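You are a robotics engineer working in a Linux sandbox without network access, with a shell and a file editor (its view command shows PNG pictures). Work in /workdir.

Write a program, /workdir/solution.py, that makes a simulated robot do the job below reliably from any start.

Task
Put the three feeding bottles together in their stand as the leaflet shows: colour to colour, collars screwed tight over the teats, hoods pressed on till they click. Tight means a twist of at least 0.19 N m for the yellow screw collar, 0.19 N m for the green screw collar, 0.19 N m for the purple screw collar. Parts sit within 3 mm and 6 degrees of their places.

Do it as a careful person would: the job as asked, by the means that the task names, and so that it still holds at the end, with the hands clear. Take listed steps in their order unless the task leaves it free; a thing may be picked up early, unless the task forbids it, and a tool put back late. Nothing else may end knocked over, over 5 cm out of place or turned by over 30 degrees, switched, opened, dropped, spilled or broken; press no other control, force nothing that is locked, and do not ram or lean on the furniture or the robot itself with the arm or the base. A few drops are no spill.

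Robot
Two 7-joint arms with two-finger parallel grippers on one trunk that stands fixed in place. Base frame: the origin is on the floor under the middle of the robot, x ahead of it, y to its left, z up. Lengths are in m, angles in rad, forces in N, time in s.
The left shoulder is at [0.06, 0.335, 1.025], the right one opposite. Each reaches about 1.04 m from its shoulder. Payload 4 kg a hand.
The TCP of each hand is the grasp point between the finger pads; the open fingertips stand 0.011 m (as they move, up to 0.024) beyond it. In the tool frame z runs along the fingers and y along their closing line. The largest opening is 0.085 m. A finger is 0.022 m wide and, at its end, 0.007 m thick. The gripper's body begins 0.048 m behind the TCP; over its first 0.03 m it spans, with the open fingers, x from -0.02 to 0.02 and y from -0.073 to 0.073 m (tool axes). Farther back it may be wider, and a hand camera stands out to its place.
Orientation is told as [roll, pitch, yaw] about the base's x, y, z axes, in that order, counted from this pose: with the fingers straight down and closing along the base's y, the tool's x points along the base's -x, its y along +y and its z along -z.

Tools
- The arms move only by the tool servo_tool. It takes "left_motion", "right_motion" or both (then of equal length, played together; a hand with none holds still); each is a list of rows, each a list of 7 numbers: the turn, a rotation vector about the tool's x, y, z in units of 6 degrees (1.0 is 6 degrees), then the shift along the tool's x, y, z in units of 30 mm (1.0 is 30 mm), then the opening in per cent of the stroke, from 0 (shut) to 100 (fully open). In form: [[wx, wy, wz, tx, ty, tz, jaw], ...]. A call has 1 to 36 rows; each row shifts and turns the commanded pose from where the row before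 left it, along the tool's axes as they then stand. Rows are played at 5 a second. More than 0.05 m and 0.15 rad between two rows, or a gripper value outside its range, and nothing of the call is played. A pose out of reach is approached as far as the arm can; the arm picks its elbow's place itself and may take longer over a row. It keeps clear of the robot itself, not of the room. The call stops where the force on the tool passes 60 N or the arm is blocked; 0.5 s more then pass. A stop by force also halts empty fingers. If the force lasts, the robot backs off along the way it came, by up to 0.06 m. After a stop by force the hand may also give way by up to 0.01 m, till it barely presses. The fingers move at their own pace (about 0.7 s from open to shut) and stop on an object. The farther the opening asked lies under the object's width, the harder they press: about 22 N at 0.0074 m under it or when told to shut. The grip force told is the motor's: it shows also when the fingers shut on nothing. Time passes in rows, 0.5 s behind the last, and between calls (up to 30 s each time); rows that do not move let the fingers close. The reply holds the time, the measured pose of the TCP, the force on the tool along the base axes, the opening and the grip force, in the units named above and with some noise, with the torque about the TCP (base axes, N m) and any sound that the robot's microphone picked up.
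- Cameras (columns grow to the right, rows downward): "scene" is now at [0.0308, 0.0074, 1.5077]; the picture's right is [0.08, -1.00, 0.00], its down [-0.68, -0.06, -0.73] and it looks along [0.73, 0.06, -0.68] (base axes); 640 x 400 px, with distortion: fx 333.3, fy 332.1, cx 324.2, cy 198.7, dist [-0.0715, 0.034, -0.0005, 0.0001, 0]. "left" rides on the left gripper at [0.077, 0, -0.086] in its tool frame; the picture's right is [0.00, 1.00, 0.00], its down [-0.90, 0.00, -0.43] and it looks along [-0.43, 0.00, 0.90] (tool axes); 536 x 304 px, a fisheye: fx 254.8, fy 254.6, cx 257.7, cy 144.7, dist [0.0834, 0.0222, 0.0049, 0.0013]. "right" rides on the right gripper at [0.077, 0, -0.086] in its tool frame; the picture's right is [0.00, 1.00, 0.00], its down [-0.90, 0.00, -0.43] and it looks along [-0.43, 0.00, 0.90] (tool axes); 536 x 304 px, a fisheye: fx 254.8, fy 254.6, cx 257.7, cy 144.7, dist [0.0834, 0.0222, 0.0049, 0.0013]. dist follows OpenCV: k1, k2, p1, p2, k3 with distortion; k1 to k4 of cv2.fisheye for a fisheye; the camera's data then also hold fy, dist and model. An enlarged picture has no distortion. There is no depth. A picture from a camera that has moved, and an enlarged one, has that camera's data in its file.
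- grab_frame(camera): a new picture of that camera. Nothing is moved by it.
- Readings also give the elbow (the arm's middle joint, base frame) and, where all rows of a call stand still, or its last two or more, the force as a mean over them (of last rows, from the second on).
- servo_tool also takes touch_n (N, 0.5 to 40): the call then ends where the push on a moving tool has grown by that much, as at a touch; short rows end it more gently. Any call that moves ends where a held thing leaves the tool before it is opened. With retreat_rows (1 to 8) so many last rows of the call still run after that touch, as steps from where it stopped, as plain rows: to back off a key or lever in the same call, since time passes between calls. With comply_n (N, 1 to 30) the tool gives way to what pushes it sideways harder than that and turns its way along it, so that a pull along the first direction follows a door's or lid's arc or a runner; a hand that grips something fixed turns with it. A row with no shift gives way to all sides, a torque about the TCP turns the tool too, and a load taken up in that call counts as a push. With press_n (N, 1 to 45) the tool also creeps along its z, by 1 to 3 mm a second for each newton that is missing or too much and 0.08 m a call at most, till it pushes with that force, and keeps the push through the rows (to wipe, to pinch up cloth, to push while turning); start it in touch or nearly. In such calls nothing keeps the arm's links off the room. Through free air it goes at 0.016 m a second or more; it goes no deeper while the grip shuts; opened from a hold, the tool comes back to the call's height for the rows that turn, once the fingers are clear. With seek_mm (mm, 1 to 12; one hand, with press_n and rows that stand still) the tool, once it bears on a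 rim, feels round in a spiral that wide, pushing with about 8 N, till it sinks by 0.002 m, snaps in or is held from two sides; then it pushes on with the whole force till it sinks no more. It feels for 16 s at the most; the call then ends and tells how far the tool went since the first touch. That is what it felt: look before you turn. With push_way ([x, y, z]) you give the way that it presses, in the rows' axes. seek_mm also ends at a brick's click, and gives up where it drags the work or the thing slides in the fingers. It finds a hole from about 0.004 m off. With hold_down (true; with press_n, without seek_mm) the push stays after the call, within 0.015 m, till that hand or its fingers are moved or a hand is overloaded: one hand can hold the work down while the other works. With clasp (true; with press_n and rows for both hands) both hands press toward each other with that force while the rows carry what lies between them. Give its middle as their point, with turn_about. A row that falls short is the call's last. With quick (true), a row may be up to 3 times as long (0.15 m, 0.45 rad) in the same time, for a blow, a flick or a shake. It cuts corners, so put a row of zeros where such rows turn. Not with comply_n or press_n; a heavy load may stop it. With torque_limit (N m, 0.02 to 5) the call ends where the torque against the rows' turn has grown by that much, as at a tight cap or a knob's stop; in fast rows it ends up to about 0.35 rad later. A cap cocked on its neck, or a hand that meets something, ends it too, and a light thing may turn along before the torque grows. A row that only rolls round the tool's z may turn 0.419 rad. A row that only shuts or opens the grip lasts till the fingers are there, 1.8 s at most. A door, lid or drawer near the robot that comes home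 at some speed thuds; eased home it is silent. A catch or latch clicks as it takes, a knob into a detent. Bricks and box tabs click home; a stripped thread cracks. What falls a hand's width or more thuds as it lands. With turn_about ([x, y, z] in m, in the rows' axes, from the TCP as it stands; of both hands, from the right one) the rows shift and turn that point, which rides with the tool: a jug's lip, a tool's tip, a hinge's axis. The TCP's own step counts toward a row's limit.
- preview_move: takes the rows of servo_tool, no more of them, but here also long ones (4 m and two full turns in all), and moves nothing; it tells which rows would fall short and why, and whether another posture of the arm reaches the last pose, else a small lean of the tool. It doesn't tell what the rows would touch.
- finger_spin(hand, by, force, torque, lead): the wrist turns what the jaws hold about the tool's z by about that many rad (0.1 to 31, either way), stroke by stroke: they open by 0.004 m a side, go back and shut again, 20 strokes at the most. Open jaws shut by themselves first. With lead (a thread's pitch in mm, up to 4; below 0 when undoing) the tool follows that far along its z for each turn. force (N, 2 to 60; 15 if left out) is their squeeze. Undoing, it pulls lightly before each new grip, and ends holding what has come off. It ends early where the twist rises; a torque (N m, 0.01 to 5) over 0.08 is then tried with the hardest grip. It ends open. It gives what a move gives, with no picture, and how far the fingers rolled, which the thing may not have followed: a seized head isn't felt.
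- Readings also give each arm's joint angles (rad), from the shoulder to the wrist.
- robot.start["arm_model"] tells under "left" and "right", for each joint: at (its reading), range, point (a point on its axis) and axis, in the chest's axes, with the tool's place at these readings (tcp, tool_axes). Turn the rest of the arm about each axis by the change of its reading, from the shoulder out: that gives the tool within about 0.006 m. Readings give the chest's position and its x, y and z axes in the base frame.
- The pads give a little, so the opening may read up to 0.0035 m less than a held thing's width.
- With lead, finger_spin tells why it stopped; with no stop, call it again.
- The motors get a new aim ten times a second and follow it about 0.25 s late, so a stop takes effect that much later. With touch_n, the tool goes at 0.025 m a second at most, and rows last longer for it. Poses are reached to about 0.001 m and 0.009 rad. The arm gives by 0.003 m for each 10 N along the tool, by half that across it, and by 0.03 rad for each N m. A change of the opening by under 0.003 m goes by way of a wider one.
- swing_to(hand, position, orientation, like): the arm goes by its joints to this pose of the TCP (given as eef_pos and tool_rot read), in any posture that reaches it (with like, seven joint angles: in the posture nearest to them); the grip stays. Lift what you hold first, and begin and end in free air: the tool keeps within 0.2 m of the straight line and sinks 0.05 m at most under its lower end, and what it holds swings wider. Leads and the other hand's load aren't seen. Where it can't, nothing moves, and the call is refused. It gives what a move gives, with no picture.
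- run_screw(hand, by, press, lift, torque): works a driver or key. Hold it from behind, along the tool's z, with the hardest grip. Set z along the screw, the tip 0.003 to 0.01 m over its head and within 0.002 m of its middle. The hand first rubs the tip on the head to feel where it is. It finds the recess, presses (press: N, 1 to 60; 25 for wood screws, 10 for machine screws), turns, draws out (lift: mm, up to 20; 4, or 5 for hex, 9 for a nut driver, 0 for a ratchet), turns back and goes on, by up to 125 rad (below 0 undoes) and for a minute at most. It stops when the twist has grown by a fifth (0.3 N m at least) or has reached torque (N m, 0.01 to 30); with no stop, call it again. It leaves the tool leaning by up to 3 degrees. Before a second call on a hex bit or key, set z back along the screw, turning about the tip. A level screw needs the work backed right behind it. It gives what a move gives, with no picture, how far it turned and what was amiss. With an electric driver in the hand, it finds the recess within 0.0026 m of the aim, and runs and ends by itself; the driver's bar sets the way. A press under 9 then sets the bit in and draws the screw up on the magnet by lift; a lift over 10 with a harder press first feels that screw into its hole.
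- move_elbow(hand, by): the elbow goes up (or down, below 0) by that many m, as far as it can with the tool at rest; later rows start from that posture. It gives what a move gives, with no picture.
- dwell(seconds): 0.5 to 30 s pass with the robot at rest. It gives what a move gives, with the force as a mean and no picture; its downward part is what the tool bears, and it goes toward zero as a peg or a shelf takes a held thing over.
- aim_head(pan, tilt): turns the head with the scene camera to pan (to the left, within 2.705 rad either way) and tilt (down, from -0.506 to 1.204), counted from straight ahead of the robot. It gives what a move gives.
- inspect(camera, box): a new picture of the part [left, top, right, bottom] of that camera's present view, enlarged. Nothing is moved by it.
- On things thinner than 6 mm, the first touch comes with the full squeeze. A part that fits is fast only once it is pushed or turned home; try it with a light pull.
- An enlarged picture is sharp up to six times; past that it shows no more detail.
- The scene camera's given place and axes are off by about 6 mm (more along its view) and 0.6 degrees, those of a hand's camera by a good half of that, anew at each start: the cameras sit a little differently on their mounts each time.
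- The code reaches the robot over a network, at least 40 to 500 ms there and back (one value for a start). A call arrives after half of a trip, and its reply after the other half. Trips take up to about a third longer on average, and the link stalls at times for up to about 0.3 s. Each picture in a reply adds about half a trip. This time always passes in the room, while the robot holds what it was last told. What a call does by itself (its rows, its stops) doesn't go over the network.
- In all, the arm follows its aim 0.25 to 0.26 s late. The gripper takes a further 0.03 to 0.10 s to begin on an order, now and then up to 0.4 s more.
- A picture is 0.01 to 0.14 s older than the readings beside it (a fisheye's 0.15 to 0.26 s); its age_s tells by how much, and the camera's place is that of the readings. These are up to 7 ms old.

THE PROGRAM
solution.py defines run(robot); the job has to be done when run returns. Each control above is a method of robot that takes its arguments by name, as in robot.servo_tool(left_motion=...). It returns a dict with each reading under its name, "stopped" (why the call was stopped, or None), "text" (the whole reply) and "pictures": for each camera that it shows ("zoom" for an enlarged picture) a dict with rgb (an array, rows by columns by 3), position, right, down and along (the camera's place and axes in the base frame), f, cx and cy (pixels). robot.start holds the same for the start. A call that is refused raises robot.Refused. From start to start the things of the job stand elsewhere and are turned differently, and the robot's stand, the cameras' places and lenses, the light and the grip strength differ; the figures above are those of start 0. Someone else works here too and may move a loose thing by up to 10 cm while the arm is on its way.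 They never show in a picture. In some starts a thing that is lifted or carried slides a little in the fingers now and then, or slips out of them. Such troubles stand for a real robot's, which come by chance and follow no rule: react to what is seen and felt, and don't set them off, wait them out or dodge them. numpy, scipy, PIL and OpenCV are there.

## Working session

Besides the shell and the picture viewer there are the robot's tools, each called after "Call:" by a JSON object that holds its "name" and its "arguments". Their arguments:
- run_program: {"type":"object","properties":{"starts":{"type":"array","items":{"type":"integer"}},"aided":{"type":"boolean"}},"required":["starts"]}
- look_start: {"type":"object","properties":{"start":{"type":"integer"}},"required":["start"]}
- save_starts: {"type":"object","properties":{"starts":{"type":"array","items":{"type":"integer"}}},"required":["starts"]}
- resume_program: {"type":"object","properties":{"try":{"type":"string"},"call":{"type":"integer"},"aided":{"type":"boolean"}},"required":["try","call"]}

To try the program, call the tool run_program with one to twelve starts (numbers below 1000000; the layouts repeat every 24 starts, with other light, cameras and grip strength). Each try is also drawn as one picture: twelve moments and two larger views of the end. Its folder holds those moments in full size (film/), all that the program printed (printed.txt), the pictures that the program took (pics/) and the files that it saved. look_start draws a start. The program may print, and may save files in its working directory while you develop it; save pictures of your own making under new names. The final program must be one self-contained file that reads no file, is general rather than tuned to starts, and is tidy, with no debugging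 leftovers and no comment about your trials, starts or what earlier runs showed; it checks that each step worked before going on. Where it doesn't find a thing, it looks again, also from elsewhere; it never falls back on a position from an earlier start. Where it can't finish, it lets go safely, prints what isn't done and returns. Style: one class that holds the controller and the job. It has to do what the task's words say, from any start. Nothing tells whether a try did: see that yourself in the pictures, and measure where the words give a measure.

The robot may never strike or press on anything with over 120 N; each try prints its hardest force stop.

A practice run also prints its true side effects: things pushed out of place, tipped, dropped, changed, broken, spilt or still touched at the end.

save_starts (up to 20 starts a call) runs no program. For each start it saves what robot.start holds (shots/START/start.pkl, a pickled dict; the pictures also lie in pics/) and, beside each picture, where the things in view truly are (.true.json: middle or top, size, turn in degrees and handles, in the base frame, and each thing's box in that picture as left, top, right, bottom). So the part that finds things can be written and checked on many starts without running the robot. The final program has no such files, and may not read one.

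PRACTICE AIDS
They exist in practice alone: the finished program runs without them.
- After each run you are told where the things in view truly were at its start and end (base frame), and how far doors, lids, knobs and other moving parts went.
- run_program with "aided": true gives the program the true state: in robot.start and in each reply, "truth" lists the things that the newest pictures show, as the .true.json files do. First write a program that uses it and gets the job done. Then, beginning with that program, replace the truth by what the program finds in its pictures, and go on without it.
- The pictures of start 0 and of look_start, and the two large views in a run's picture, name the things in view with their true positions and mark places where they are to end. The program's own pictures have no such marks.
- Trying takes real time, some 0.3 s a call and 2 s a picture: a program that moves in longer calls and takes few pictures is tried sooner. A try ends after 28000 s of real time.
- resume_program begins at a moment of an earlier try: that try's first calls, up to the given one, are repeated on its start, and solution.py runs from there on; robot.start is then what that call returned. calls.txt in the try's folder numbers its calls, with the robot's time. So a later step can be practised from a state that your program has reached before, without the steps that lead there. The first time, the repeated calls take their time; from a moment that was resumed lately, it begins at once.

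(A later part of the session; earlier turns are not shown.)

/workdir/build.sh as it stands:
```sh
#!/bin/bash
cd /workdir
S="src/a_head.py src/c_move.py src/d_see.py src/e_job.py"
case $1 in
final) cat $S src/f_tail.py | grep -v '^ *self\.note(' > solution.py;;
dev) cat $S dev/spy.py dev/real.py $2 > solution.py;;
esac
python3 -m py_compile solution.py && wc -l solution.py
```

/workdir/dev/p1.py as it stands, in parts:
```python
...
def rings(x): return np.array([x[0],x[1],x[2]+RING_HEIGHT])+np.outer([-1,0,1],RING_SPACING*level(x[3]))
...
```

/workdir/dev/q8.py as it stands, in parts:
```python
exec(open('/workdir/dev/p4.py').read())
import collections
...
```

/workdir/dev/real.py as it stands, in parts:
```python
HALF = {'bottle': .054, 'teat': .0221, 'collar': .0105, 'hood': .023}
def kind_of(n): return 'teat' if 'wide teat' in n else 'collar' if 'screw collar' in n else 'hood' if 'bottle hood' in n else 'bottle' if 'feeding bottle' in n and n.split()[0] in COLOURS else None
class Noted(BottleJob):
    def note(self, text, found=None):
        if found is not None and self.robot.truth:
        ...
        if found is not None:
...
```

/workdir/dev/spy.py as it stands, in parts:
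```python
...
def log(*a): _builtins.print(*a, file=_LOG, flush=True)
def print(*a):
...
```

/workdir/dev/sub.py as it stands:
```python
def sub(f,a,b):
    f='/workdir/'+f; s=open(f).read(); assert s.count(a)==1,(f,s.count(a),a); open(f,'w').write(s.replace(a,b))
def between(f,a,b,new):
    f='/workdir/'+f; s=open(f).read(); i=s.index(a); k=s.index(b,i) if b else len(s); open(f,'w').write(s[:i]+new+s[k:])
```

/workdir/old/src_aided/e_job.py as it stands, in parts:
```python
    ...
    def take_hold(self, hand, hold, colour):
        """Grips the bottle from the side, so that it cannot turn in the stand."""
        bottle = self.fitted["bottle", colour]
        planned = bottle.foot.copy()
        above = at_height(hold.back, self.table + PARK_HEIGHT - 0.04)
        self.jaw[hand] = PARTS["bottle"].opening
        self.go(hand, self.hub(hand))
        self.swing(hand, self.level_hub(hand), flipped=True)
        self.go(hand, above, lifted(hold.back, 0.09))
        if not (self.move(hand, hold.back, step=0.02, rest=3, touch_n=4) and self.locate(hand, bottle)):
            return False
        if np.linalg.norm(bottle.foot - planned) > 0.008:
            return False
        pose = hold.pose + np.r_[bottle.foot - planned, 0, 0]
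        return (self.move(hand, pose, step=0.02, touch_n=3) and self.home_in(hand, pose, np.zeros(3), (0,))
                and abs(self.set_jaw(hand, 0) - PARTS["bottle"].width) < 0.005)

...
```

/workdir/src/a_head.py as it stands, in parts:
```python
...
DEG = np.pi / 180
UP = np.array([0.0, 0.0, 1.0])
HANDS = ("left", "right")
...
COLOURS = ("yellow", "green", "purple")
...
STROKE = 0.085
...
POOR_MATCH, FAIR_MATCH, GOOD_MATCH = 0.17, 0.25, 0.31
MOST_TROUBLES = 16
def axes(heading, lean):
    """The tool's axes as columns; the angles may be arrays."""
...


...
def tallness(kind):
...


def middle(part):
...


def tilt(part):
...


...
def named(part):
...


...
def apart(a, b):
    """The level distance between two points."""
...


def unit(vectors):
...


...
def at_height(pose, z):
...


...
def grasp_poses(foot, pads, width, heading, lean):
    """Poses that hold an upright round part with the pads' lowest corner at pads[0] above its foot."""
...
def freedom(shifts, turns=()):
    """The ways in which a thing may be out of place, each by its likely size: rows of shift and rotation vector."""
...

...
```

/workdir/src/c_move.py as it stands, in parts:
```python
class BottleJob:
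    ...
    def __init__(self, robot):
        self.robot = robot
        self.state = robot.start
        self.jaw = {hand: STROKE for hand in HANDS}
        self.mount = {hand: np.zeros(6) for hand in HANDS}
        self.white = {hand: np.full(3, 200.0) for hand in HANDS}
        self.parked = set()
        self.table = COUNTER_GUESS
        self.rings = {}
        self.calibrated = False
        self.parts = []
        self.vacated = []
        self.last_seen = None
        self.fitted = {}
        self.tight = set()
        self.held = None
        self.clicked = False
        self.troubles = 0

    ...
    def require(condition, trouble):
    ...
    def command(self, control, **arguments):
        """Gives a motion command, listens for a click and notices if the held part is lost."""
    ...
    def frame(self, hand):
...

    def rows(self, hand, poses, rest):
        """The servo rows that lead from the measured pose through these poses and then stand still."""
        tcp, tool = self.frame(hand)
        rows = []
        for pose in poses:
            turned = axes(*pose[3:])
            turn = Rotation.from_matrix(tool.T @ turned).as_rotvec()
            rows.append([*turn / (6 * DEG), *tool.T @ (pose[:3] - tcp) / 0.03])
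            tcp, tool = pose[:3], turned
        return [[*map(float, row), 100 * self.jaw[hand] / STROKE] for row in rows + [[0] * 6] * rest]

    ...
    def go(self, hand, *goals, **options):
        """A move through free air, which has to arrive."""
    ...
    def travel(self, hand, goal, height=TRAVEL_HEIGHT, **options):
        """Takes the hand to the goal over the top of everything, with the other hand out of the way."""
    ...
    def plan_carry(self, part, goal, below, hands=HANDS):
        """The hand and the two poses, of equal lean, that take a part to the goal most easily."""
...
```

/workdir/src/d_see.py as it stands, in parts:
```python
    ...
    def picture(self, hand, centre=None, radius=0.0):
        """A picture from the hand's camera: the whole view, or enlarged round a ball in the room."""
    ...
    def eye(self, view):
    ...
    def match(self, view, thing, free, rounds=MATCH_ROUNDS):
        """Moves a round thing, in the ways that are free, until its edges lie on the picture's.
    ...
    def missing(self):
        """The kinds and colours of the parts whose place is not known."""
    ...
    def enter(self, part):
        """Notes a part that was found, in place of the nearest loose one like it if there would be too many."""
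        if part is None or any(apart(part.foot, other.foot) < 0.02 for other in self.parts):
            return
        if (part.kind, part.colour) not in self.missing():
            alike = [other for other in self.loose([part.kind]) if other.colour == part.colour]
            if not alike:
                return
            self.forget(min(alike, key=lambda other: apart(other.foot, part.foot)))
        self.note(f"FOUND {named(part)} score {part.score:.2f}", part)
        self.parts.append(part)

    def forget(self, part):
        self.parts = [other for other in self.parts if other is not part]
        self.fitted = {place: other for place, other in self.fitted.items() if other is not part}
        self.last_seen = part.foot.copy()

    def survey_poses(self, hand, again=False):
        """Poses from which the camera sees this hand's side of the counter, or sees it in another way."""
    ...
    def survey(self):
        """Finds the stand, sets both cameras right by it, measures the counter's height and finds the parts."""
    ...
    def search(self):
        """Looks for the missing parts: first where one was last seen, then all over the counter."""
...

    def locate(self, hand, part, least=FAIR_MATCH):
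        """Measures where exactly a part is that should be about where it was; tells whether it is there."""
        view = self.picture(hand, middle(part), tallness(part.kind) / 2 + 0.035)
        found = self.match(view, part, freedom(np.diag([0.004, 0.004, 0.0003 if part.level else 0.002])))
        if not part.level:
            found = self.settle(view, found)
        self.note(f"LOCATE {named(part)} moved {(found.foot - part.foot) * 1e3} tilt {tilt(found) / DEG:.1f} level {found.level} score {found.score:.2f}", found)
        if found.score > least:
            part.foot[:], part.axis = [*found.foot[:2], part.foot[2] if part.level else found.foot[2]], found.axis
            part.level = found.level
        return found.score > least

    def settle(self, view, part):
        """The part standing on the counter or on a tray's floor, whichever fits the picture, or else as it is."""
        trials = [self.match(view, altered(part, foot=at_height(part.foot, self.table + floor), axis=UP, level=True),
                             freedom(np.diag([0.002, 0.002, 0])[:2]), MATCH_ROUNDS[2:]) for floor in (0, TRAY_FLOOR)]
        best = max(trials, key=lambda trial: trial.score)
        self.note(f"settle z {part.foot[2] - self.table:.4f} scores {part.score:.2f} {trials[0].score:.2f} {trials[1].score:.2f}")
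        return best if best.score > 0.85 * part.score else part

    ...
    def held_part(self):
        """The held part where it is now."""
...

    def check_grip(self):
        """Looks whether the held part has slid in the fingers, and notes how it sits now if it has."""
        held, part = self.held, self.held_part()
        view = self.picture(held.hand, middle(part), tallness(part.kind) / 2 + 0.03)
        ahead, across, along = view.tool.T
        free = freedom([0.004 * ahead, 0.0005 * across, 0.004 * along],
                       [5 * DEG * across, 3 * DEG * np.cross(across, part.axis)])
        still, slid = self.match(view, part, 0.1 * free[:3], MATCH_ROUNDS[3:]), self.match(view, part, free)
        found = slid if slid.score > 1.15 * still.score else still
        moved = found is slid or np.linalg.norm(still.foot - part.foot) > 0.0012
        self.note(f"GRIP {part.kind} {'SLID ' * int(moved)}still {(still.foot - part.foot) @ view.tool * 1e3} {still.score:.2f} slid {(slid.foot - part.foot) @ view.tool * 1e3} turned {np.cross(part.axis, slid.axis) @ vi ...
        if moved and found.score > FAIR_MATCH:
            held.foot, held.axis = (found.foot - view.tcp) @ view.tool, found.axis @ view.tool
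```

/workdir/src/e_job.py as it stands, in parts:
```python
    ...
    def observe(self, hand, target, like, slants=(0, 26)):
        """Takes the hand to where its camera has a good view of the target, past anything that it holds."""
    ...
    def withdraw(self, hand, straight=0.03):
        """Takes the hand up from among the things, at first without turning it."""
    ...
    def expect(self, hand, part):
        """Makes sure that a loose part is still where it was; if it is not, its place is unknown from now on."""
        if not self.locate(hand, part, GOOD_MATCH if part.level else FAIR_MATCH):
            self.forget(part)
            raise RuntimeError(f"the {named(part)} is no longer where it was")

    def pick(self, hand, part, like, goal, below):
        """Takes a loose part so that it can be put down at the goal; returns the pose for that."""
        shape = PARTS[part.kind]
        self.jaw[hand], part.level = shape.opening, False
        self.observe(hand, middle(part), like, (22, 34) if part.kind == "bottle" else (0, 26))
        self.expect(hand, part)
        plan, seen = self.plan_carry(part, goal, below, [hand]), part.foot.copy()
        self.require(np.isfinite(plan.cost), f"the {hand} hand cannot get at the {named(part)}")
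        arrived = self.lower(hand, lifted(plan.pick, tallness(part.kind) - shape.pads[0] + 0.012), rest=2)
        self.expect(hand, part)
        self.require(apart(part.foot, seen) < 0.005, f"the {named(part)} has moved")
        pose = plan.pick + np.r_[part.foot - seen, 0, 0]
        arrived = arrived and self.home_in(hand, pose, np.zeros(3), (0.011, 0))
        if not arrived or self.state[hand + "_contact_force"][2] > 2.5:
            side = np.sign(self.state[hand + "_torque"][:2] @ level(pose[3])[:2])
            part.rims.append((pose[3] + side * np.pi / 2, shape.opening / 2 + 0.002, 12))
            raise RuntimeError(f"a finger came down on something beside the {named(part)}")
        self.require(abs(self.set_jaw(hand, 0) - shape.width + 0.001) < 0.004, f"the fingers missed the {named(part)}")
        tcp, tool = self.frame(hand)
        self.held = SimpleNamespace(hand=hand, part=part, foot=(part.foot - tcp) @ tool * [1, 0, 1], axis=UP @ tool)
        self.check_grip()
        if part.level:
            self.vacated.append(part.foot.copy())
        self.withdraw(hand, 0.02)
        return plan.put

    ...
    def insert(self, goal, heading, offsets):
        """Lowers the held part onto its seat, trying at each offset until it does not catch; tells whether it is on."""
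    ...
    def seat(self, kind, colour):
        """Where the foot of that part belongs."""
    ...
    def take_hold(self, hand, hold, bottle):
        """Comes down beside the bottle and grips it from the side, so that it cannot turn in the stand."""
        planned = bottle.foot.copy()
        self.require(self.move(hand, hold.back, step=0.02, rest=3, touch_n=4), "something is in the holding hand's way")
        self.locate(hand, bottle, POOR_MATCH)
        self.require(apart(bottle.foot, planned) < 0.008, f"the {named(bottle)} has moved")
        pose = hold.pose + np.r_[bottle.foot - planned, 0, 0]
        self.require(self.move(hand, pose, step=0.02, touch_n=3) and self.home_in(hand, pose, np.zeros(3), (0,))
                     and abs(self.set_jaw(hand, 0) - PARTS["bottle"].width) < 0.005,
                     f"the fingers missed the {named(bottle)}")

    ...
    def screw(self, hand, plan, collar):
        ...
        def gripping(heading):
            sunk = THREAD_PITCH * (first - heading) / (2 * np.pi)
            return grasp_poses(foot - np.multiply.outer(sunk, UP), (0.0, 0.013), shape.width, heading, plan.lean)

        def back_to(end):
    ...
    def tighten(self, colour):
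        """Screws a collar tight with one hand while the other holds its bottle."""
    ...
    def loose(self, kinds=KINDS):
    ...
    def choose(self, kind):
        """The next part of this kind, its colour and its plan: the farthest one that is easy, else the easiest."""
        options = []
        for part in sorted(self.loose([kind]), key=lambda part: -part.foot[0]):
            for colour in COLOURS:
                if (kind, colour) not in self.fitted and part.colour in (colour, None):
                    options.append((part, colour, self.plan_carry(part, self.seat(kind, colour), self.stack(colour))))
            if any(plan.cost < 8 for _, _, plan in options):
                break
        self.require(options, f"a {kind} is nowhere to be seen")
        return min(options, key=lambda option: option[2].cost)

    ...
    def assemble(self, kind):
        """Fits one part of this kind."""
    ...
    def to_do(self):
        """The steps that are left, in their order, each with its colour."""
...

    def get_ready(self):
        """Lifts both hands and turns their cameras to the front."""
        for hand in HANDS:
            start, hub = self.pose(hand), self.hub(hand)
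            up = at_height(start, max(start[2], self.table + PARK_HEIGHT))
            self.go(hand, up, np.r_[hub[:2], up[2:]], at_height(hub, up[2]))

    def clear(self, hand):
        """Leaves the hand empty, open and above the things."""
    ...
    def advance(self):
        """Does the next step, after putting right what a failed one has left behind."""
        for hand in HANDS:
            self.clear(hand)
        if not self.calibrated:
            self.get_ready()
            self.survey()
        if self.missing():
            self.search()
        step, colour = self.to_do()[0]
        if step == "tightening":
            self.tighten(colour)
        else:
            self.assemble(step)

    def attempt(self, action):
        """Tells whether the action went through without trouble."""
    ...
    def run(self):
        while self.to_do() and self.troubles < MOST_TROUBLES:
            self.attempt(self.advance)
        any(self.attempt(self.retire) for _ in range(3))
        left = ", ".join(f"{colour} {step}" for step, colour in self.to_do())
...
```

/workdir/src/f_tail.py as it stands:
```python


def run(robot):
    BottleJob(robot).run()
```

```bash
cd /workdir && cat > /tmp/ed3.py <<'E'
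import sys; sys.path.insert(0,'/workdir/dev')
from sub import *
f='src/d_see.py'
between(f,'    def locate(self','    def settle','''    def locate(self, hand, part):
        """Measures where exactly a part is that should be about where it was; tells whether it is there."""
        view = self.picture(hand, middle(part), tallness(part.kind) / 2 + 0.035)
        found = self.match(view, part, freedom(np.diag([0.004, 0.004, 0.0003 if part.level else 0.002])))
        if not part.level:
            found = self.settle(view, found)
        self.note(f"LOCATE {named(part)} moved {(found.foot - part.foot) * 1e3} tilt {tilt(found) / DEG:.1f} level {found.level} score {found.score:.2f}", found)
        if found.score < np.interp(apart(found.foot, part.foot), [0.001, 0.006], [POOR_MATCH, GOOD_MATCH]):
            return False
        part.foot = at_height(found.foot, part.foot[2]) if part.level else found.foot
        part.axis, part.level = found.axis, found.level
        return True

''')
between(f,'    def check_grip(self',None,'''    def check_grip(self, standing=False):
        """Measures how the held part sits in the fingers: while it still stands, or else if it has slid in them."""
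        held, part = self.held, self.held_part()
        view = self.picture(held.hand, middle(part), tallness(part.kind) / 2 + 0.03)
        ahead, across, along = view.tool.T
        sight = UP if standing else unit(middle(part) - self.eye(view))
        still = self.match(view, part, freedom((0.0015 if standing else 0.0005) * np.array([across, np.cross(across, sight)])))
        slid = self.match(view, part, freedom([0.004 * ahead, 0.0006 * across, 0.004 * along],
                                              [5 * DEG * across, 3 * DEG * np.cross(across, part.axis)]))
        found = slid if slid.score > 1.15 * still.score else still
        moved = found.score > FAIR_MATCH and (standing or found is slid or np.linalg.norm(still.foot - part.foot) > 0.0007)
        self.note(f"GRIP {part.kind} {'FIRST ' if standing else 'SLID ' * int(moved)}still {(still.foot - part.foot) @ view.tool * 1e3} {still.score:.2f} slid {(slid.foot - part.foot) @ view.tool * 1e3} turned {np.cross(part.axis, slid.axis) @ view.tool / DEG} {slid.score:.2f}", found if moved else part)
        if moved:
            held.foot, held.axis = (found.foot - view.tcp) @ view.tool, found.axis @ view.tool
        if moved and standing:
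            self.midway[held.hand].append(held.foot[1])
''')
sub(f,'''        self.parts.append(part)
''','''        self.parts.append(part)
''')
sub(f,'''        self.last_seen = part.foot.copy()
''','''        self.last_seen, self.searches = part.foot.copy(), 0
''')
sub(f,'''        self.last_seen = None
''','''        self.last_seen, self.searches = None, self.searches + 1
''')
f='src/c_move.py'
sub(f,'''        self.white =''','''        self.midway = {hand: [0.0] for hand in HANDS}
        self.white =''')
sub(f,'''        self.last_seen = None
''','''        self.last_seen = None
        self.searches = 0
''')
sub(f,'''    def rows(self''','''    def centred(self, hand, poses):
        """The poses with the point that the camera has seen midway between the fingers in the TCP's place."""
        poses = np.array(poses)
        poses[..., :3] -= axes(poses[..., 3], poses[..., 4])[..., 1] * np.median(self.midway[hand])
        return poses

    def rows(self''')
f='src/e_job.py'
sub(f,'if not self.locate(hand, part, GOOD_MATCH if part.level else FAIR_MATCH):','if not self.locate(hand, part):')
sub(f,'pose = plan.pick + np.r_[part.foot - seen, 0, 0]','pose = self.centred(hand, plan.pick + np.r_[part.foot - seen, 0, 0])')
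sub(f,'''        self.held = SimpleNamespace(hand=hand, part=part, foot=(part.foot - tcp) @ tool * [1, 0, 1], axis=UP @ tool)
        self.check_grip()
''','''        self.held = SimpleNamespace(hand=hand, part=part, foot=(part.foot - tcp) @ tool, axis=UP @ tool)
        self.held.foot[1] = np.median(self.midway[hand])
        self.check_grip(standing=True)
''')
sub(f,'self.locate(hand, bottle, POOR_MATCH)','self.locate(hand, bottle)')
sub(f,'pose = hold.pose + np.r_[bottle.foot - planned, 0, 0]','pose = self.centred(hand, hold.pose + np.r_[bottle.foot - planned, 0, 0])')
sub(f,'''            return grasp_poses(foot - np.multiply.outer(sunk, UP), (0.0, 0.013), shape.width, heading, plan.lean)
''','''            poses = grasp_poses(foot - np.multiply.outer(sunk, UP), (0.0, 0.013), shape.width, heading, plan.lean)
            return self.centred(hand, poses)
''')
sub(f,'''                if (kind, colour) not in self.fitted and part.colour in (colour, None):''','''                if (kind, colour) in self.ready() and part.colour in (colour, None):''')
sub(f,'''        self.require(options, f"a {kind} is nowhere to be seen")
''','')
between(f,'    def get_ready','    def get_ready','''    def ready(self):
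        """The steps that are next for their bottle and have their part at hand."""
        at_hand = {(part.kind, colour) for part in self.loose() for colour in COLOURS if part.colour in (colour, None)}
        first = {colour: step for step, colour in self.to_do()[::-1]}
        return [(step, colour) for step, colour in self.to_do()
                if first[colour] == step and (step == "tightening" or (step, colour) in at_hand)]

''')
sub(f,'''        if self.missing():
            self.search()
        step, colour = self.to_do()[0]
        if step == "tightening":
            self.tighten(colour)
        else:
            self.assemble(step)
''','''        if self.missing() and not (self.searches and self.ready()):
            self.search()
        elif self.ready()[0][0] == "tightening":
            self.tighten(self.ready()[0][1])
        else:
            self.assemble(self.ready()[0][0])
''')
sub(f,'''        while self.to_do() and self.troubles < MOST_TROUBLES:
''','''        while self.to_do() and (self.ready() or self.searches < 3) and self.troubles < MOST_TROUBLES:
''')
E
python3 /tmp/ed3.py
cat > dev/drop.py <<'E'
def MAIN(job):
    """plain drop tests: the fingers are opened over the counter"""
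    job.get_ready(); job.survey()
    rng = np.random.default_rng(int(job.rings['green'][0] * 1e5))
    order = [job.parts[i] for i in rng.permutation(len(job.parts))]
    for part in order:
        try:
            plan = job.plan_carry(part, job.seat('bottle', 'green'), [])
            if not plan.cost < 8: continue
            hand = plan.hand; home = part.foot.copy()
            job.pick(hand, part, plan.pick, job.seat('bottle', 'green'), [])
            height = rng.choice([0.07, 0.2]); speed = rng.choice([0.0, 0.012, 0.044])
            here = job.pose(hand); here[2] += job.table + height - job.held_part().foot[2]
            way = unit((job.rings['green'] - home) * [1, 1, 0]); 
            job.go(hand, here, rest=2); job.held = None
            tool = job.frame(hand)[1]; row = [0, 0, 0, *map(float, tool.T @ way * speed / 0.03)]
            if height < 0.1: row = [0, 0, 0, *map(float, tool.T @ way * min(speed, 0.012) / 0.03)]; speed = min(speed, 0.012)
            job.jaw[hand] = STROKE
            job.command(job.robot.servo_tool, **{hand + '_motion': [row + [0]] + [row + [100]] * 2 + [[0] * 6 + [100]] * 8})
            job.withdraw(hand); job.observe(hand, home, job.pose(hand)); job.picture(hand)
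            ts = [t for t in job.robot.truth if kind_of(t['name']) == part.kind and (part.kind == 'teat' or t['name'].split()[0] == part.colour)]
            ts = [t for t in ts if not any(o is not part and np.linalg.norm(middle(o) - t['centre']) < 0.008 for o in job.parts)]
            t = min(ts, key=lambda t: np.linalg.norm(t['centre'] - home), default=None)
            print('DROP', part.kind, height, speed, 'gone' if t is None else f"moved {apart(np.array(t['centre']), home):.3f} z {t['centre'][2]} tilt {t['tilt']}")
            if t is None: job.forget(part); continue
            job.picture(hand, np.array(t['centre']), tallness(part.kind) / 2 + 0.04); job.note('DROPPED', part)
            part.foot = np.array(t['centre']) - HALF[part.kind] * UP
        except RuntimeError as e:
            log('trouble', e); job.attempt(lambda: [job.clear(h) for h in HANDS])
    for hand in HANDS:
        for pose in job.survey_poses(hand):
            job.travel(hand, pose, rest=2); job.picture(hand); job.note('AFTER', job.parts[0])
E
./build.sh dev dev/drop.py
```

```text
1465 solution.py
```

Call:
{"name": "run_program", "arguments": {"starts": [1,3,6,10,11,22], "aided": true}}

```text
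start 1: the program ran to its end; ended at 261 s after 118 calls; force stops 0; side effects: none; picture: runs/024_start1/film.png
truly, at the start (base frame, m): bottle stand middle [0.647, -0.034, 0.915], turned -145.0 degrees; yellow feeding bottle middle [0.702, 0.282, 0.958], turned -110.0 degrees; wide teat middle [0.612, 0.368, 0.926], turned -90.0 degrees; green feeding bottle middle [0.702, 0.196, 0.958], turned -90.0 degrees; wide teat middle [0.772, 0.208, 0.922], turned -169.0 degrees; purple feeding bottle middle [0.702, 0.368, 0.958], turned -70.0 degrees; wide teat middle [0.583, 0.489, 0.922], turned 63.0 degrees; yellow screw collar middle [0.63, -0.389, 0.914], turned -85.0 degrees; yellow bottle hood middle [0.704, -0.211, 0.927], turned -85.0 degrees; green screw collar middle [0.616, -0.218, 0.914], turned -85.0 degrees; green bottle hood middle [0.711, -0.297, 0.927], turned -85.0 degrees; purple screw collar middle [0.627, -0.293, 0.914], turned 23.0 degrees; purple bottle hood middle [0.718, -0.382, 0.927], turned -85.0 degrees; bottle tray middle [0.658, 0.282, 0.906], turned -90.0 degrees; collar tray middle [0.667, -0.3, 0.906], turned -85.0 degrees; clear feeding bottle middle [0.845, 0.21, 0.975], turned -90.0 degrees
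truly, at the end (base frame, m): bottle stand middle [0.647, -0.034, 0.915], turned -145.0 degrees; yellow feeding bottle middle [0.686, 0.284, 0.958], turned -116.0 degrees; wide teat middle [0.612, 0.368, 0.926], turned -90.0 degrees; green feeding bottle middle [0.731, 0.247, 0.937], turned -36.0 degrees; wide teat middle [0.772, 0.208, 0.922], turned -169.0 degrees; purple feeding bottle middle [0.703, 0.371, 0.958], turned -70.0 degrees; wide teat middle [0.583, 0.489, 0.922], turned 63.0 degrees; yellow screw collar middle [0.63, -0.389, 0.914], turned -85.0 degrees; yellow bottle hood middle [0.704, -0.211, 0.927], turned -85.0 degrees; green screw collar middle [0.616, -0.218, 0.914], turned -85.0 degrees; green bottle hood middle [0.711, -0.297, 0.927], turned -85.0 degrees; purple screw collar middle [0.627, -0.293, 0.914], turned 23.0 degrees; purple bottle hood middle [0.718, -0.382, 0.927], turned -85.0 degrees; collar tray middle [0.667, -0.3, 0.906], turned -85.0 degrees; orange half middle [0.78, -0.538, 0.922], turned -90.0 degrees; squeezed orange peel middle [0.835, -0.25, 0.913], turned -90.0 degrees
truly, parts that move: formula water dispenser amount dial turns from 0 (shut) to 110 (open) degrees: 0 at the start, 0 to 0 on the way, 0 at the end; probe thermometer power button slides from 0 (shut) to 2 (open) mm: -0 at the start, -0 to -0 on the way, -0 at the end
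DROP bottle 0.2 0.044 moved 0.016 z 0.958 tilt 0
DROP bottle 0.2 0.0 moved 0.002 z 0.958 tilt 0
DROP bottle 0.07 0.012 moved 0.056 z 0.937 tilt 85
clock 259.9 troubles 0

start 3: the program ran to its end; ended at 237 s after 125 calls; force stops 0; side effects: none; picture: runs/024_start3/film.png
truly, at the start (base frame, m): bottle stand middle [0.56, 0.14, 0.915], turned -90.0 degrees; yellow feeding bottle middle [0.618, 0.531, 0.958], turned -85.0 degrees; wide teat middle [0.481, 0.658, 0.922], turned -143.0 degrees; green feeding bottle middle [0.658, 0.238, 0.954], turned -64.0 degrees; wide teat middle [0.475, 0.152, 0.922], turned 131.0 degrees; purple feeding bottle middle [0.597, 0.343, 0.958], turned 15.0 degrees; wide teat middle [0.503, 0.434, 0.926], turned 49.0 degrees; yellow screw collar middle [0.493, -0.21, 0.914], turned 48.0 degrees; yellow bottle hood middle [0.564, -0.04, 0.927], turned 174.0 degrees; green screw collar middle [0.444, 0.046, 0.91], turned -171.0 degrees; green bottle hood middle [0.587, -0.141, 0.927], turned -90.0 degrees; purple screw collar middle [0.485, -0.079, 0.914], turned -97.0 degrees; purple bottle hood middle [0.587, -0.227, 0.927], turned -90.0 degrees; collar tray middle [0.543, -0.14, 0.906], turned -90.0 degrees; bottle tray middle [0.558, 0.432, 0.906], turned -90.0 degrees; clear feeding bottle middle [0.745, 0.36, 0.975], turned -90.0 degrees
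truly, at the end (base frame, m): bottle stand middle [0.56, 0.14, 0.915], turned -90.0 degrees; yellow feeding bottle middle [0.606, 0.553, 0.939], turned -140.0 degrees; wide teat middle [0.481, 0.658, 0.922], turned -143.0 degrees; green feeding bottle middle [0.648, 0.224, 0.954], turned -63.0 degrees; wide teat middle [0.475, 0.152, 0.922], turned 131.0 degrees; purple feeding bottle middle [0.591, 0.395, 0.932], turned 2.0 degrees; wide teat middle [0.503, 0.434, 0.926], turned 49.0 degrees; yellow screw collar middle [0.493, -0.21, 0.914], turned 48.0 degrees; yellow bottle hood middle [0.564, -0.04, 0.927], turned 174.0 degrees; green screw collar middle [0.444, 0.046, 0.91], turned -171.0 degrees; green bottle hood middle [0.587, -0.141, 0.927], turned -90.0 degrees; purple screw collar middle [0.485, -0.079, 0.914], turned -97.0 degrees; purple bottle hood middle [0.587, -0.227, 0.927], turned -90.0 degrees; orange half middle [0.68, -0.388, 0.922], turned -90.0 degrees; orange half middle [0.68, -0.462, 0.922], turned -90.0 degrees; fruit plate middle [0.68, -0.425, 0.908], turned -90.0 degrees
truly, parts that move: formula water dispenser amount dial turns from 0 (shut) to 110 (open) degrees: 0 at the start, 0 to 0 on the way, 0 at the end; formula water dispenser start button slides from 0 (shut) to 3 (open) mm: -0 at the start, -0 to -0 on the way, -0 at the end; probe thermometer power button slides from 0 (shut) to 2 (open) mm: -0 at the start, -0 to -0 on the way, -0 at the end
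DROP bottle 0.07 0.012 moved 0.054 z 0.932 tilt 90
DROP bottle 0.07 0.012 moved 0.017 z 0.954 tilt 0
DROP bottle 0.07 0.012 moved 0.024 z 0.939 tilt 82
clock 236.7 troubles 0

start 6: the program ran to its end; ended at 250 s after 123 calls; force stops 0; side effects: none; picture: runs/024_start6/film.png
truly, at the start (base frame, m): bottle stand middle [0.56, 0.196, 0.915], turned -89.0 degrees; yellow feeding bottle middle [0.601, 0.51, 0.958], turned -6.0 degrees; wide teat middle [0.465, 0.304, 0.922], turned -139.0 degrees; green feeding bottle middle [0.659, 0.15, 0.954], turned 31.0 degrees; wide teat middle [0.522, 0.522, 0.926], turned -173.0 degrees; purple feeding bottle middle [0.555, 0.383, 0.958], turned -169.0 degrees; wide teat middle [0.684, 0.506, 0.922], turned -142.0 degrees; yellow screw collar middle [0.517, -0.181, 0.914], turned -99.0 degrees; yellow bottle hood middle [0.452, 0.128, 0.923], turned -155.0 degrees; green screw collar middle [0.502, -0.005, 0.914], turned -91.0 degrees; green bottle hood middle [0.589, -0.092, 0.927], turned -91.0 degrees; purple screw collar middle [0.501, -0.091, 0.914], turned -91.0 degrees; purple bottle hood middle [0.589, -0.178, 0.927], turned -91.0 degrees; collar tray middle [0.545, -0.092, 0.906], turned -91.0 degrees; squeezed orange peel middle [0.735, -0.05, 0.913], turned -90.0 degrees; orange half middle [0.68, -0.338, 0.922], turned -90.0 degrees
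truly, at the end (base frame, m): bottle stand middle [0.56, 0.196, 0.915], turned -89.0 degrees; yellow feeding bottle middle [0.601, 0.49, 0.958], turned -8.0 degrees; wide teat middle [0.465, 0.304, 0.922], turned -139.0 degrees; green feeding bottle middle [0.654, 0.075, 0.931], turned -38.0 degrees; wide teat middle [0.522, 0.522, 0.926], turned -173.0 degrees; purple feeding bottle middle [0.499, 0.434, 0.932], turned 7.0 degrees; wide teat middle [0.684, 0.506, 0.922], turned -142.0 degrees; yellow screw collar middle [0.516, -0.181, 0.914], turned -99.0 degrees; yellow bottle hood middle [0.452, 0.128, 0.923], turned -155.0 degrees; green screw collar middle [0.502, -0.005, 0.914], turned -91.0 degrees; green bottle hood middle [0.589, -0.092, 0.927], turned -91.0 degrees; purple screw collar middle [0.501, -0.091, 0.914], turned -91.0 degrees; purple bottle hood middle [0.588, -0.178, 0.927], turned -91.0 degrees; orange half middle [0.68, -0.338, 0.922], turned -90.0 degrees; orange half middle [0.68, -0.412, 0.922], turned -90.0 degrees; fruit plate middle [0.68, -0.375, 0.908], turned -90.0 degrees
truly, parts that move: formula water dispenser amount dial turns from 0 (shut) to 110 (open) degrees: 0 at the start, 0 to 0 on the way, 0 at the end; probe thermometer power button slides from 0 (shut) to 2 (open) mm: -0 at the start, -0 to -0 on the way, -0 at the end; formula water dispenser start button slides from 0 (shut) to 3 (open) mm: -0 at the start, -0 to -0 on the way, -0 at the end
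DROP bottle 0.07 0.012 moved 0.023 z 0.958 tilt 0
DROP bottle 0.07 0.0 moved 0.075 z 0.931 tilt 87
DROP bottle 0.07 0.012 moved 0.077 z 0.932 tilt 90
clock 250.1 troubles 0

start 10: the program ran to its end; ended at 227 s after 120 calls; force stops 0; side effects: none; picture: runs/024_start10/film.png
truly, at the start (base frame, m): bottle stand middle [0.61, 0.09, 0.915], turned -90.0 degrees; yellow feeding bottle middle [0.659, 0.375, 0.958], turned -108.0 degrees; wide teat middle [0.566, 0.457, 0.926], turned -88.0 degrees; green feeding bottle middle [0.663, 0.289, 0.958], turned -88.0 degrees; wide teat middle [0.554, 0.646, 0.922], turned -61.0 degrees; purple feeding bottle middle [0.656, 0.461, 0.958], turned -68.0 degrees; wide teat middle [0.55, 0.367, 0.926], turned 11.0 degrees; yellow screw collar middle [0.551, -0.293, 0.914], turned -89.0 degrees; yellow bottle hood middle [0.709, -0.018, 0.923], turned 120.0 degrees; green screw collar middle [0.522, 0.002, 0.91], turned -180.0 degrees; green bottle hood middle [0.638, -0.206, 0.927], turned -89.0 degrees; purple screw collar middle [0.532, -0.121, 0.914], turned -18.0 degrees; purple bottle hood middle [0.732, -0.294, 0.923], turned -50.0 degrees; collar tray middle [0.594, -0.206, 0.906], turned -89.0 degrees; bottle tray middle [0.615, 0.373, 0.906], turned -88.0 degrees
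truly, at the end (base frame, m): bottle stand middle [0.61, 0.09, 0.915], turned -90.0 degrees; yellow feeding bottle middle [0.661, 0.379, 0.958], turned -109.0 degrees; wide teat middle [0.566, 0.457, 0.926], turned -88.0 degrees; green feeding bottle middle [0.661, 0.291, 0.958], turned -89.0 degrees; wide teat middle [0.554, 0.646, 0.922], turned -61.0 degrees; purple feeding bottle middle [0.641, 0.463, 0.932], turned 176.0 degrees; wide teat middle [0.551, 0.367, 0.926], turned 11.0 degrees; yellow screw collar middle [0.551, -0.293, 0.914], turned -89.0 degrees; yellow bottle hood middle [0.709, -0.018, 0.923], turned 120.0 degrees; green screw collar middle [0.522, 0.002, 0.91], turned -180.0 degrees; green bottle hood middle [0.638, -0.206, 0.927], turned -89.0 degrees; purple screw collar middle [0.532, -0.121, 0.914], turned -18.0 degrees; purple bottle hood middle [0.732, -0.294, 0.923], turned -50.0 degrees; orange half middle [0.73, -0.438, 0.922], turned -90.0 degrees; collar tray middle [0.594, -0.206, 0.906], turned -89.0 degrees; fruit plate middle [0.73, -0.475, 0.908], turned -90.0 degrees
truly, parts that move: formula water dispenser amount dial turns from 0 (shut) to 110 (open) degrees: 0 at the start, 0 to 0 on the way, 0 at the end; formula water dispenser start button slides from 0 (shut) to 3 (open) mm: -0 at the start, -0 to -0 on the way, -0 at the end; probe thermometer power button slides from 0 (shut) to 2 (open) mm: -0 at the start, -0 to -0 on the way, -0 at the end
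DROP bottle 0.2 0.0 moved 0.002 z 0.958 tilt 0
DROP bottle 0.2 0.044 moved 0.015 z 0.932 tilt 90
DROP bottle 0.07 0.0 moved 0.004 z 0.958 tilt 0
clock 227.1 troubles 0

start 11: the program ran to its end; ended at 240 s after 116 calls; force stops 0; side effects: none; picture: runs/024_start11/film.png
truly, at the start (base frame, m): bottle stand middle [0.63, -0.02, 0.915], turned -124.0 degrees; yellow feeding bottle middle [0.652, 0.282, 0.958], turned -110.0 degrees; wide teat middle [0.544, 0.279, 0.926], turned -7.0 degrees; green feeding bottle middle [0.632, 0.192, 0.958], turned -177.0 degrees; wide teat middle [0.735, 0.406, 0.922], turned 0.0 degrees; purple feeding bottle middle [0.647, 0.383, 0.958], turned 136.0 degrees; wide teat middle [0.562, 0.196, 0.926], turned -90.0 degrees; yellow screw collar middle [0.564, -0.388, 0.914], turned -90.0 degrees; yellow bottle hood middle [0.665, -0.226, 0.927], turned 108.0 degrees; green screw collar middle [0.564, -0.216, 0.914], turned -90.0 degrees; green bottle hood middle [0.652, -0.302, 0.927], turned -90.0 degrees; purple screw collar middle [0.554, -0.303, 0.914], turned -163.0 degrees; purple bottle hood middle [0.733, -0.377, 0.923], turned -114.0 degrees; collar tray middle [0.608, -0.302, 0.906], turned -90.0 degrees; bottle tray middle [0.608, 0.282, 0.906], turned -90.0 degrees; clear feeding bottle middle [0.795, 0.21, 0.975], turned -90.0 degrees
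truly, at the end (base frame, m): bottle stand middle [0.63, -0.02, 0.915], turned -124.0 degrees; yellow feeding bottle middle [0.654, 0.284, 0.958], turned -107.0 degrees; wide teat middle [0.544, 0.279, 0.926], turned -7.0 degrees; green feeding bottle middle [0.595, 0.244, 0.932], turned -163.0 degrees; wide teat middle [0.735, 0.406, 0.922], turned 0.0 degrees; purple feeding bottle middle [0.603, 0.357, 0.932], turned 26.0 degrees; wide teat middle [0.562, 0.196, 0.926], turned -90.0 degrees; yellow screw collar middle [0.564, -0.388, 0.914], turned -90.0 degrees; yellow bottle hood middle [0.665, -0.226, 0.927], turned 108.0 degrees; green screw collar middle [0.564, -0.216, 0.914], turned -90.0 degrees; green bottle hood middle [0.652, -0.302, 0.927], turned -90.0 degrees; purple screw collar middle [0.554, -0.303, 0.914], turned -163.0 degrees; purple bottle hood middle [0.733, -0.377, 0.923], turned -114.0 degrees; collar tray middle [0.608, -0.302, 0.906], turned -90.0 degrees; orange half middle [0.73, -0.538, 0.922], turned -90.0 degrees; squeezed orange peel middle [0.785, -0.25, 0.913], turned -90.0 degrees
truly, parts that move: formula water dispenser amount dial turns from 0 (shut) to 110 (open) degrees: 0 at the start, 0 to 0 on the way, 0 at the end; probe thermometer power button slides from 0 (shut) to 2 (open) mm: -0 at the start, -0 to -0 on the way, -0 at the end; formula water dispenser start button slides from 0 (shut) to 3 (open) mm: -0 at the start, -0 to -0 on the way, -0 at the end
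DROP bottle 0.2 0.012 moved 0.064 z 0.932 tilt 90
DROP bottle 0.2 0.0 moved 0.002 z 0.958 tilt 0
DROP bottle 0.2 0.044 moved 0.051 z 0.932 tilt 90
clock 239.9 troubles 0

start 22: the program ran to its end; ended at 225 s after 121 calls; force stops 0; side effects: none; picture: runs/024_start22/film.png
truly, at the start (base frame, m): bottle stand middle [0.61, 0.14, 0.915], turned -90.0 degrees; yellow feeding bottle middle [0.642, 0.441, 0.958], turned -113.0 degrees; wide teat middle [0.557, 0.531, 0.926], turned -93.0 degrees; green feeding bottle middle [0.637, 0.355, 0.958], turned -93.0 degrees; wide teat middle [0.52, 0.245, 0.922], turned 79.0 degrees; purple feeding bottle middle [0.647, 0.526, 0.958], turned -73.0 degrees; wide teat middle [0.521, 0.176, 0.922], turned -77.0 degrees; yellow screw collar middle [0.575, -0.176, 0.914], turned 35.0 degrees; yellow bottle hood middle [0.71, 0.234, 0.923], turned -76.0 degrees; green screw collar middle [0.599, -0.05, 0.914], turned -180.0 degrees; green bottle hood middle [0.663, -0.145, 0.927], turned -92.0 degrees; purple screw collar middle [0.705, 0.072, 0.91], turned -72.0 degrees; purple bottle hood middle [0.661, -0.231, 0.927], turned -92.0 degrees; collar tray middle [0.619, -0.144, 0.906], turned -92.0 degrees
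truly, at the end (base frame, m): bottle stand middle [0.61, 0.14, 0.915], turned -90.0 degrees; yellow feeding bottle middle [0.64, 0.439, 0.958], turned -110.0 degrees; wide teat middle [0.557, 0.531, 0.926], turned -93.0 degrees; green feeding bottle middle [0.634, 0.348, 0.958], turned -93.0 degrees; wide teat middle [0.52, 0.245, 0.922], turned 79.0 degrees; purple feeding bottle middle [0.648, 0.529, 0.958], turned -74.0 degrees; wide teat middle [0.521, 0.176, 0.922], turned -77.0 degrees; yellow screw collar middle [0.575, -0.176, 0.914], turned 35.0 degrees; yellow bottle hood middle [0.71, 0.234, 0.923], turned -76.0 degrees; green screw collar middle [0.599, -0.05, 0.914], turned -180.0 degrees; green bottle hood middle [0.663, -0.145, 0.927], turned -92.0 degrees; purple screw collar middle [0.705, 0.072, 0.91], turned -72.0 degrees; purple bottle hood middle [0.661, -0.231, 0.927], turned -92.0 degrees; orange half middle [0.73, -0.388, 0.922], turned -90.0 degrees; orange half middle [0.73, -0.462, 0.922], turned -90.0 degrees; fruit plate middle [0.73, -0.425, 0.908], turned -90.0 degrees
truly, parts that move: formula water dispenser amount dial turns from 0 (shut) to 110 (open) degrees: 0 at the start, 0 to 0 on the way, 0 at the end; formula water dispenser start button slides from 0 (shut) to 3 (open) mm: -0 at the start, -0 to -0 on the way, -0 at the end; probe thermometer power button slides from 0 (shut) to 2 (open) mm: -0 at the start, -0 to -0 on the way, -0 at the end
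DROP bottle 0.07 0.012 moved 0.009 z 0.958 tilt 0
DROP bottle 0.2 0.0 moved 0.002 z 0.958 tilt 0
DROP bottle 0.2 0.0 moved 0.003 z 0.958 tilt 0
clock 225.2 troubles 0
```

```bash
cd /workdir && sed -i "s/job.seat('bottle', 'green')/job.seat(part.kind, 'green')/g; s/    for part in order:/    for part in [p for p in order if p.kind != 'bottle']:/; s/rng.choice(\[0.07, 0.2\])/rng.choice([0.07, 0.2, 0.2])/; s/rng.choice(\[0.0, 0.012, 0.044\])/rng.choice([0.012, 0.044])/" dev/drop.py && ./build.sh dev dev/drop.py
```

```text
1465 solution.py
```

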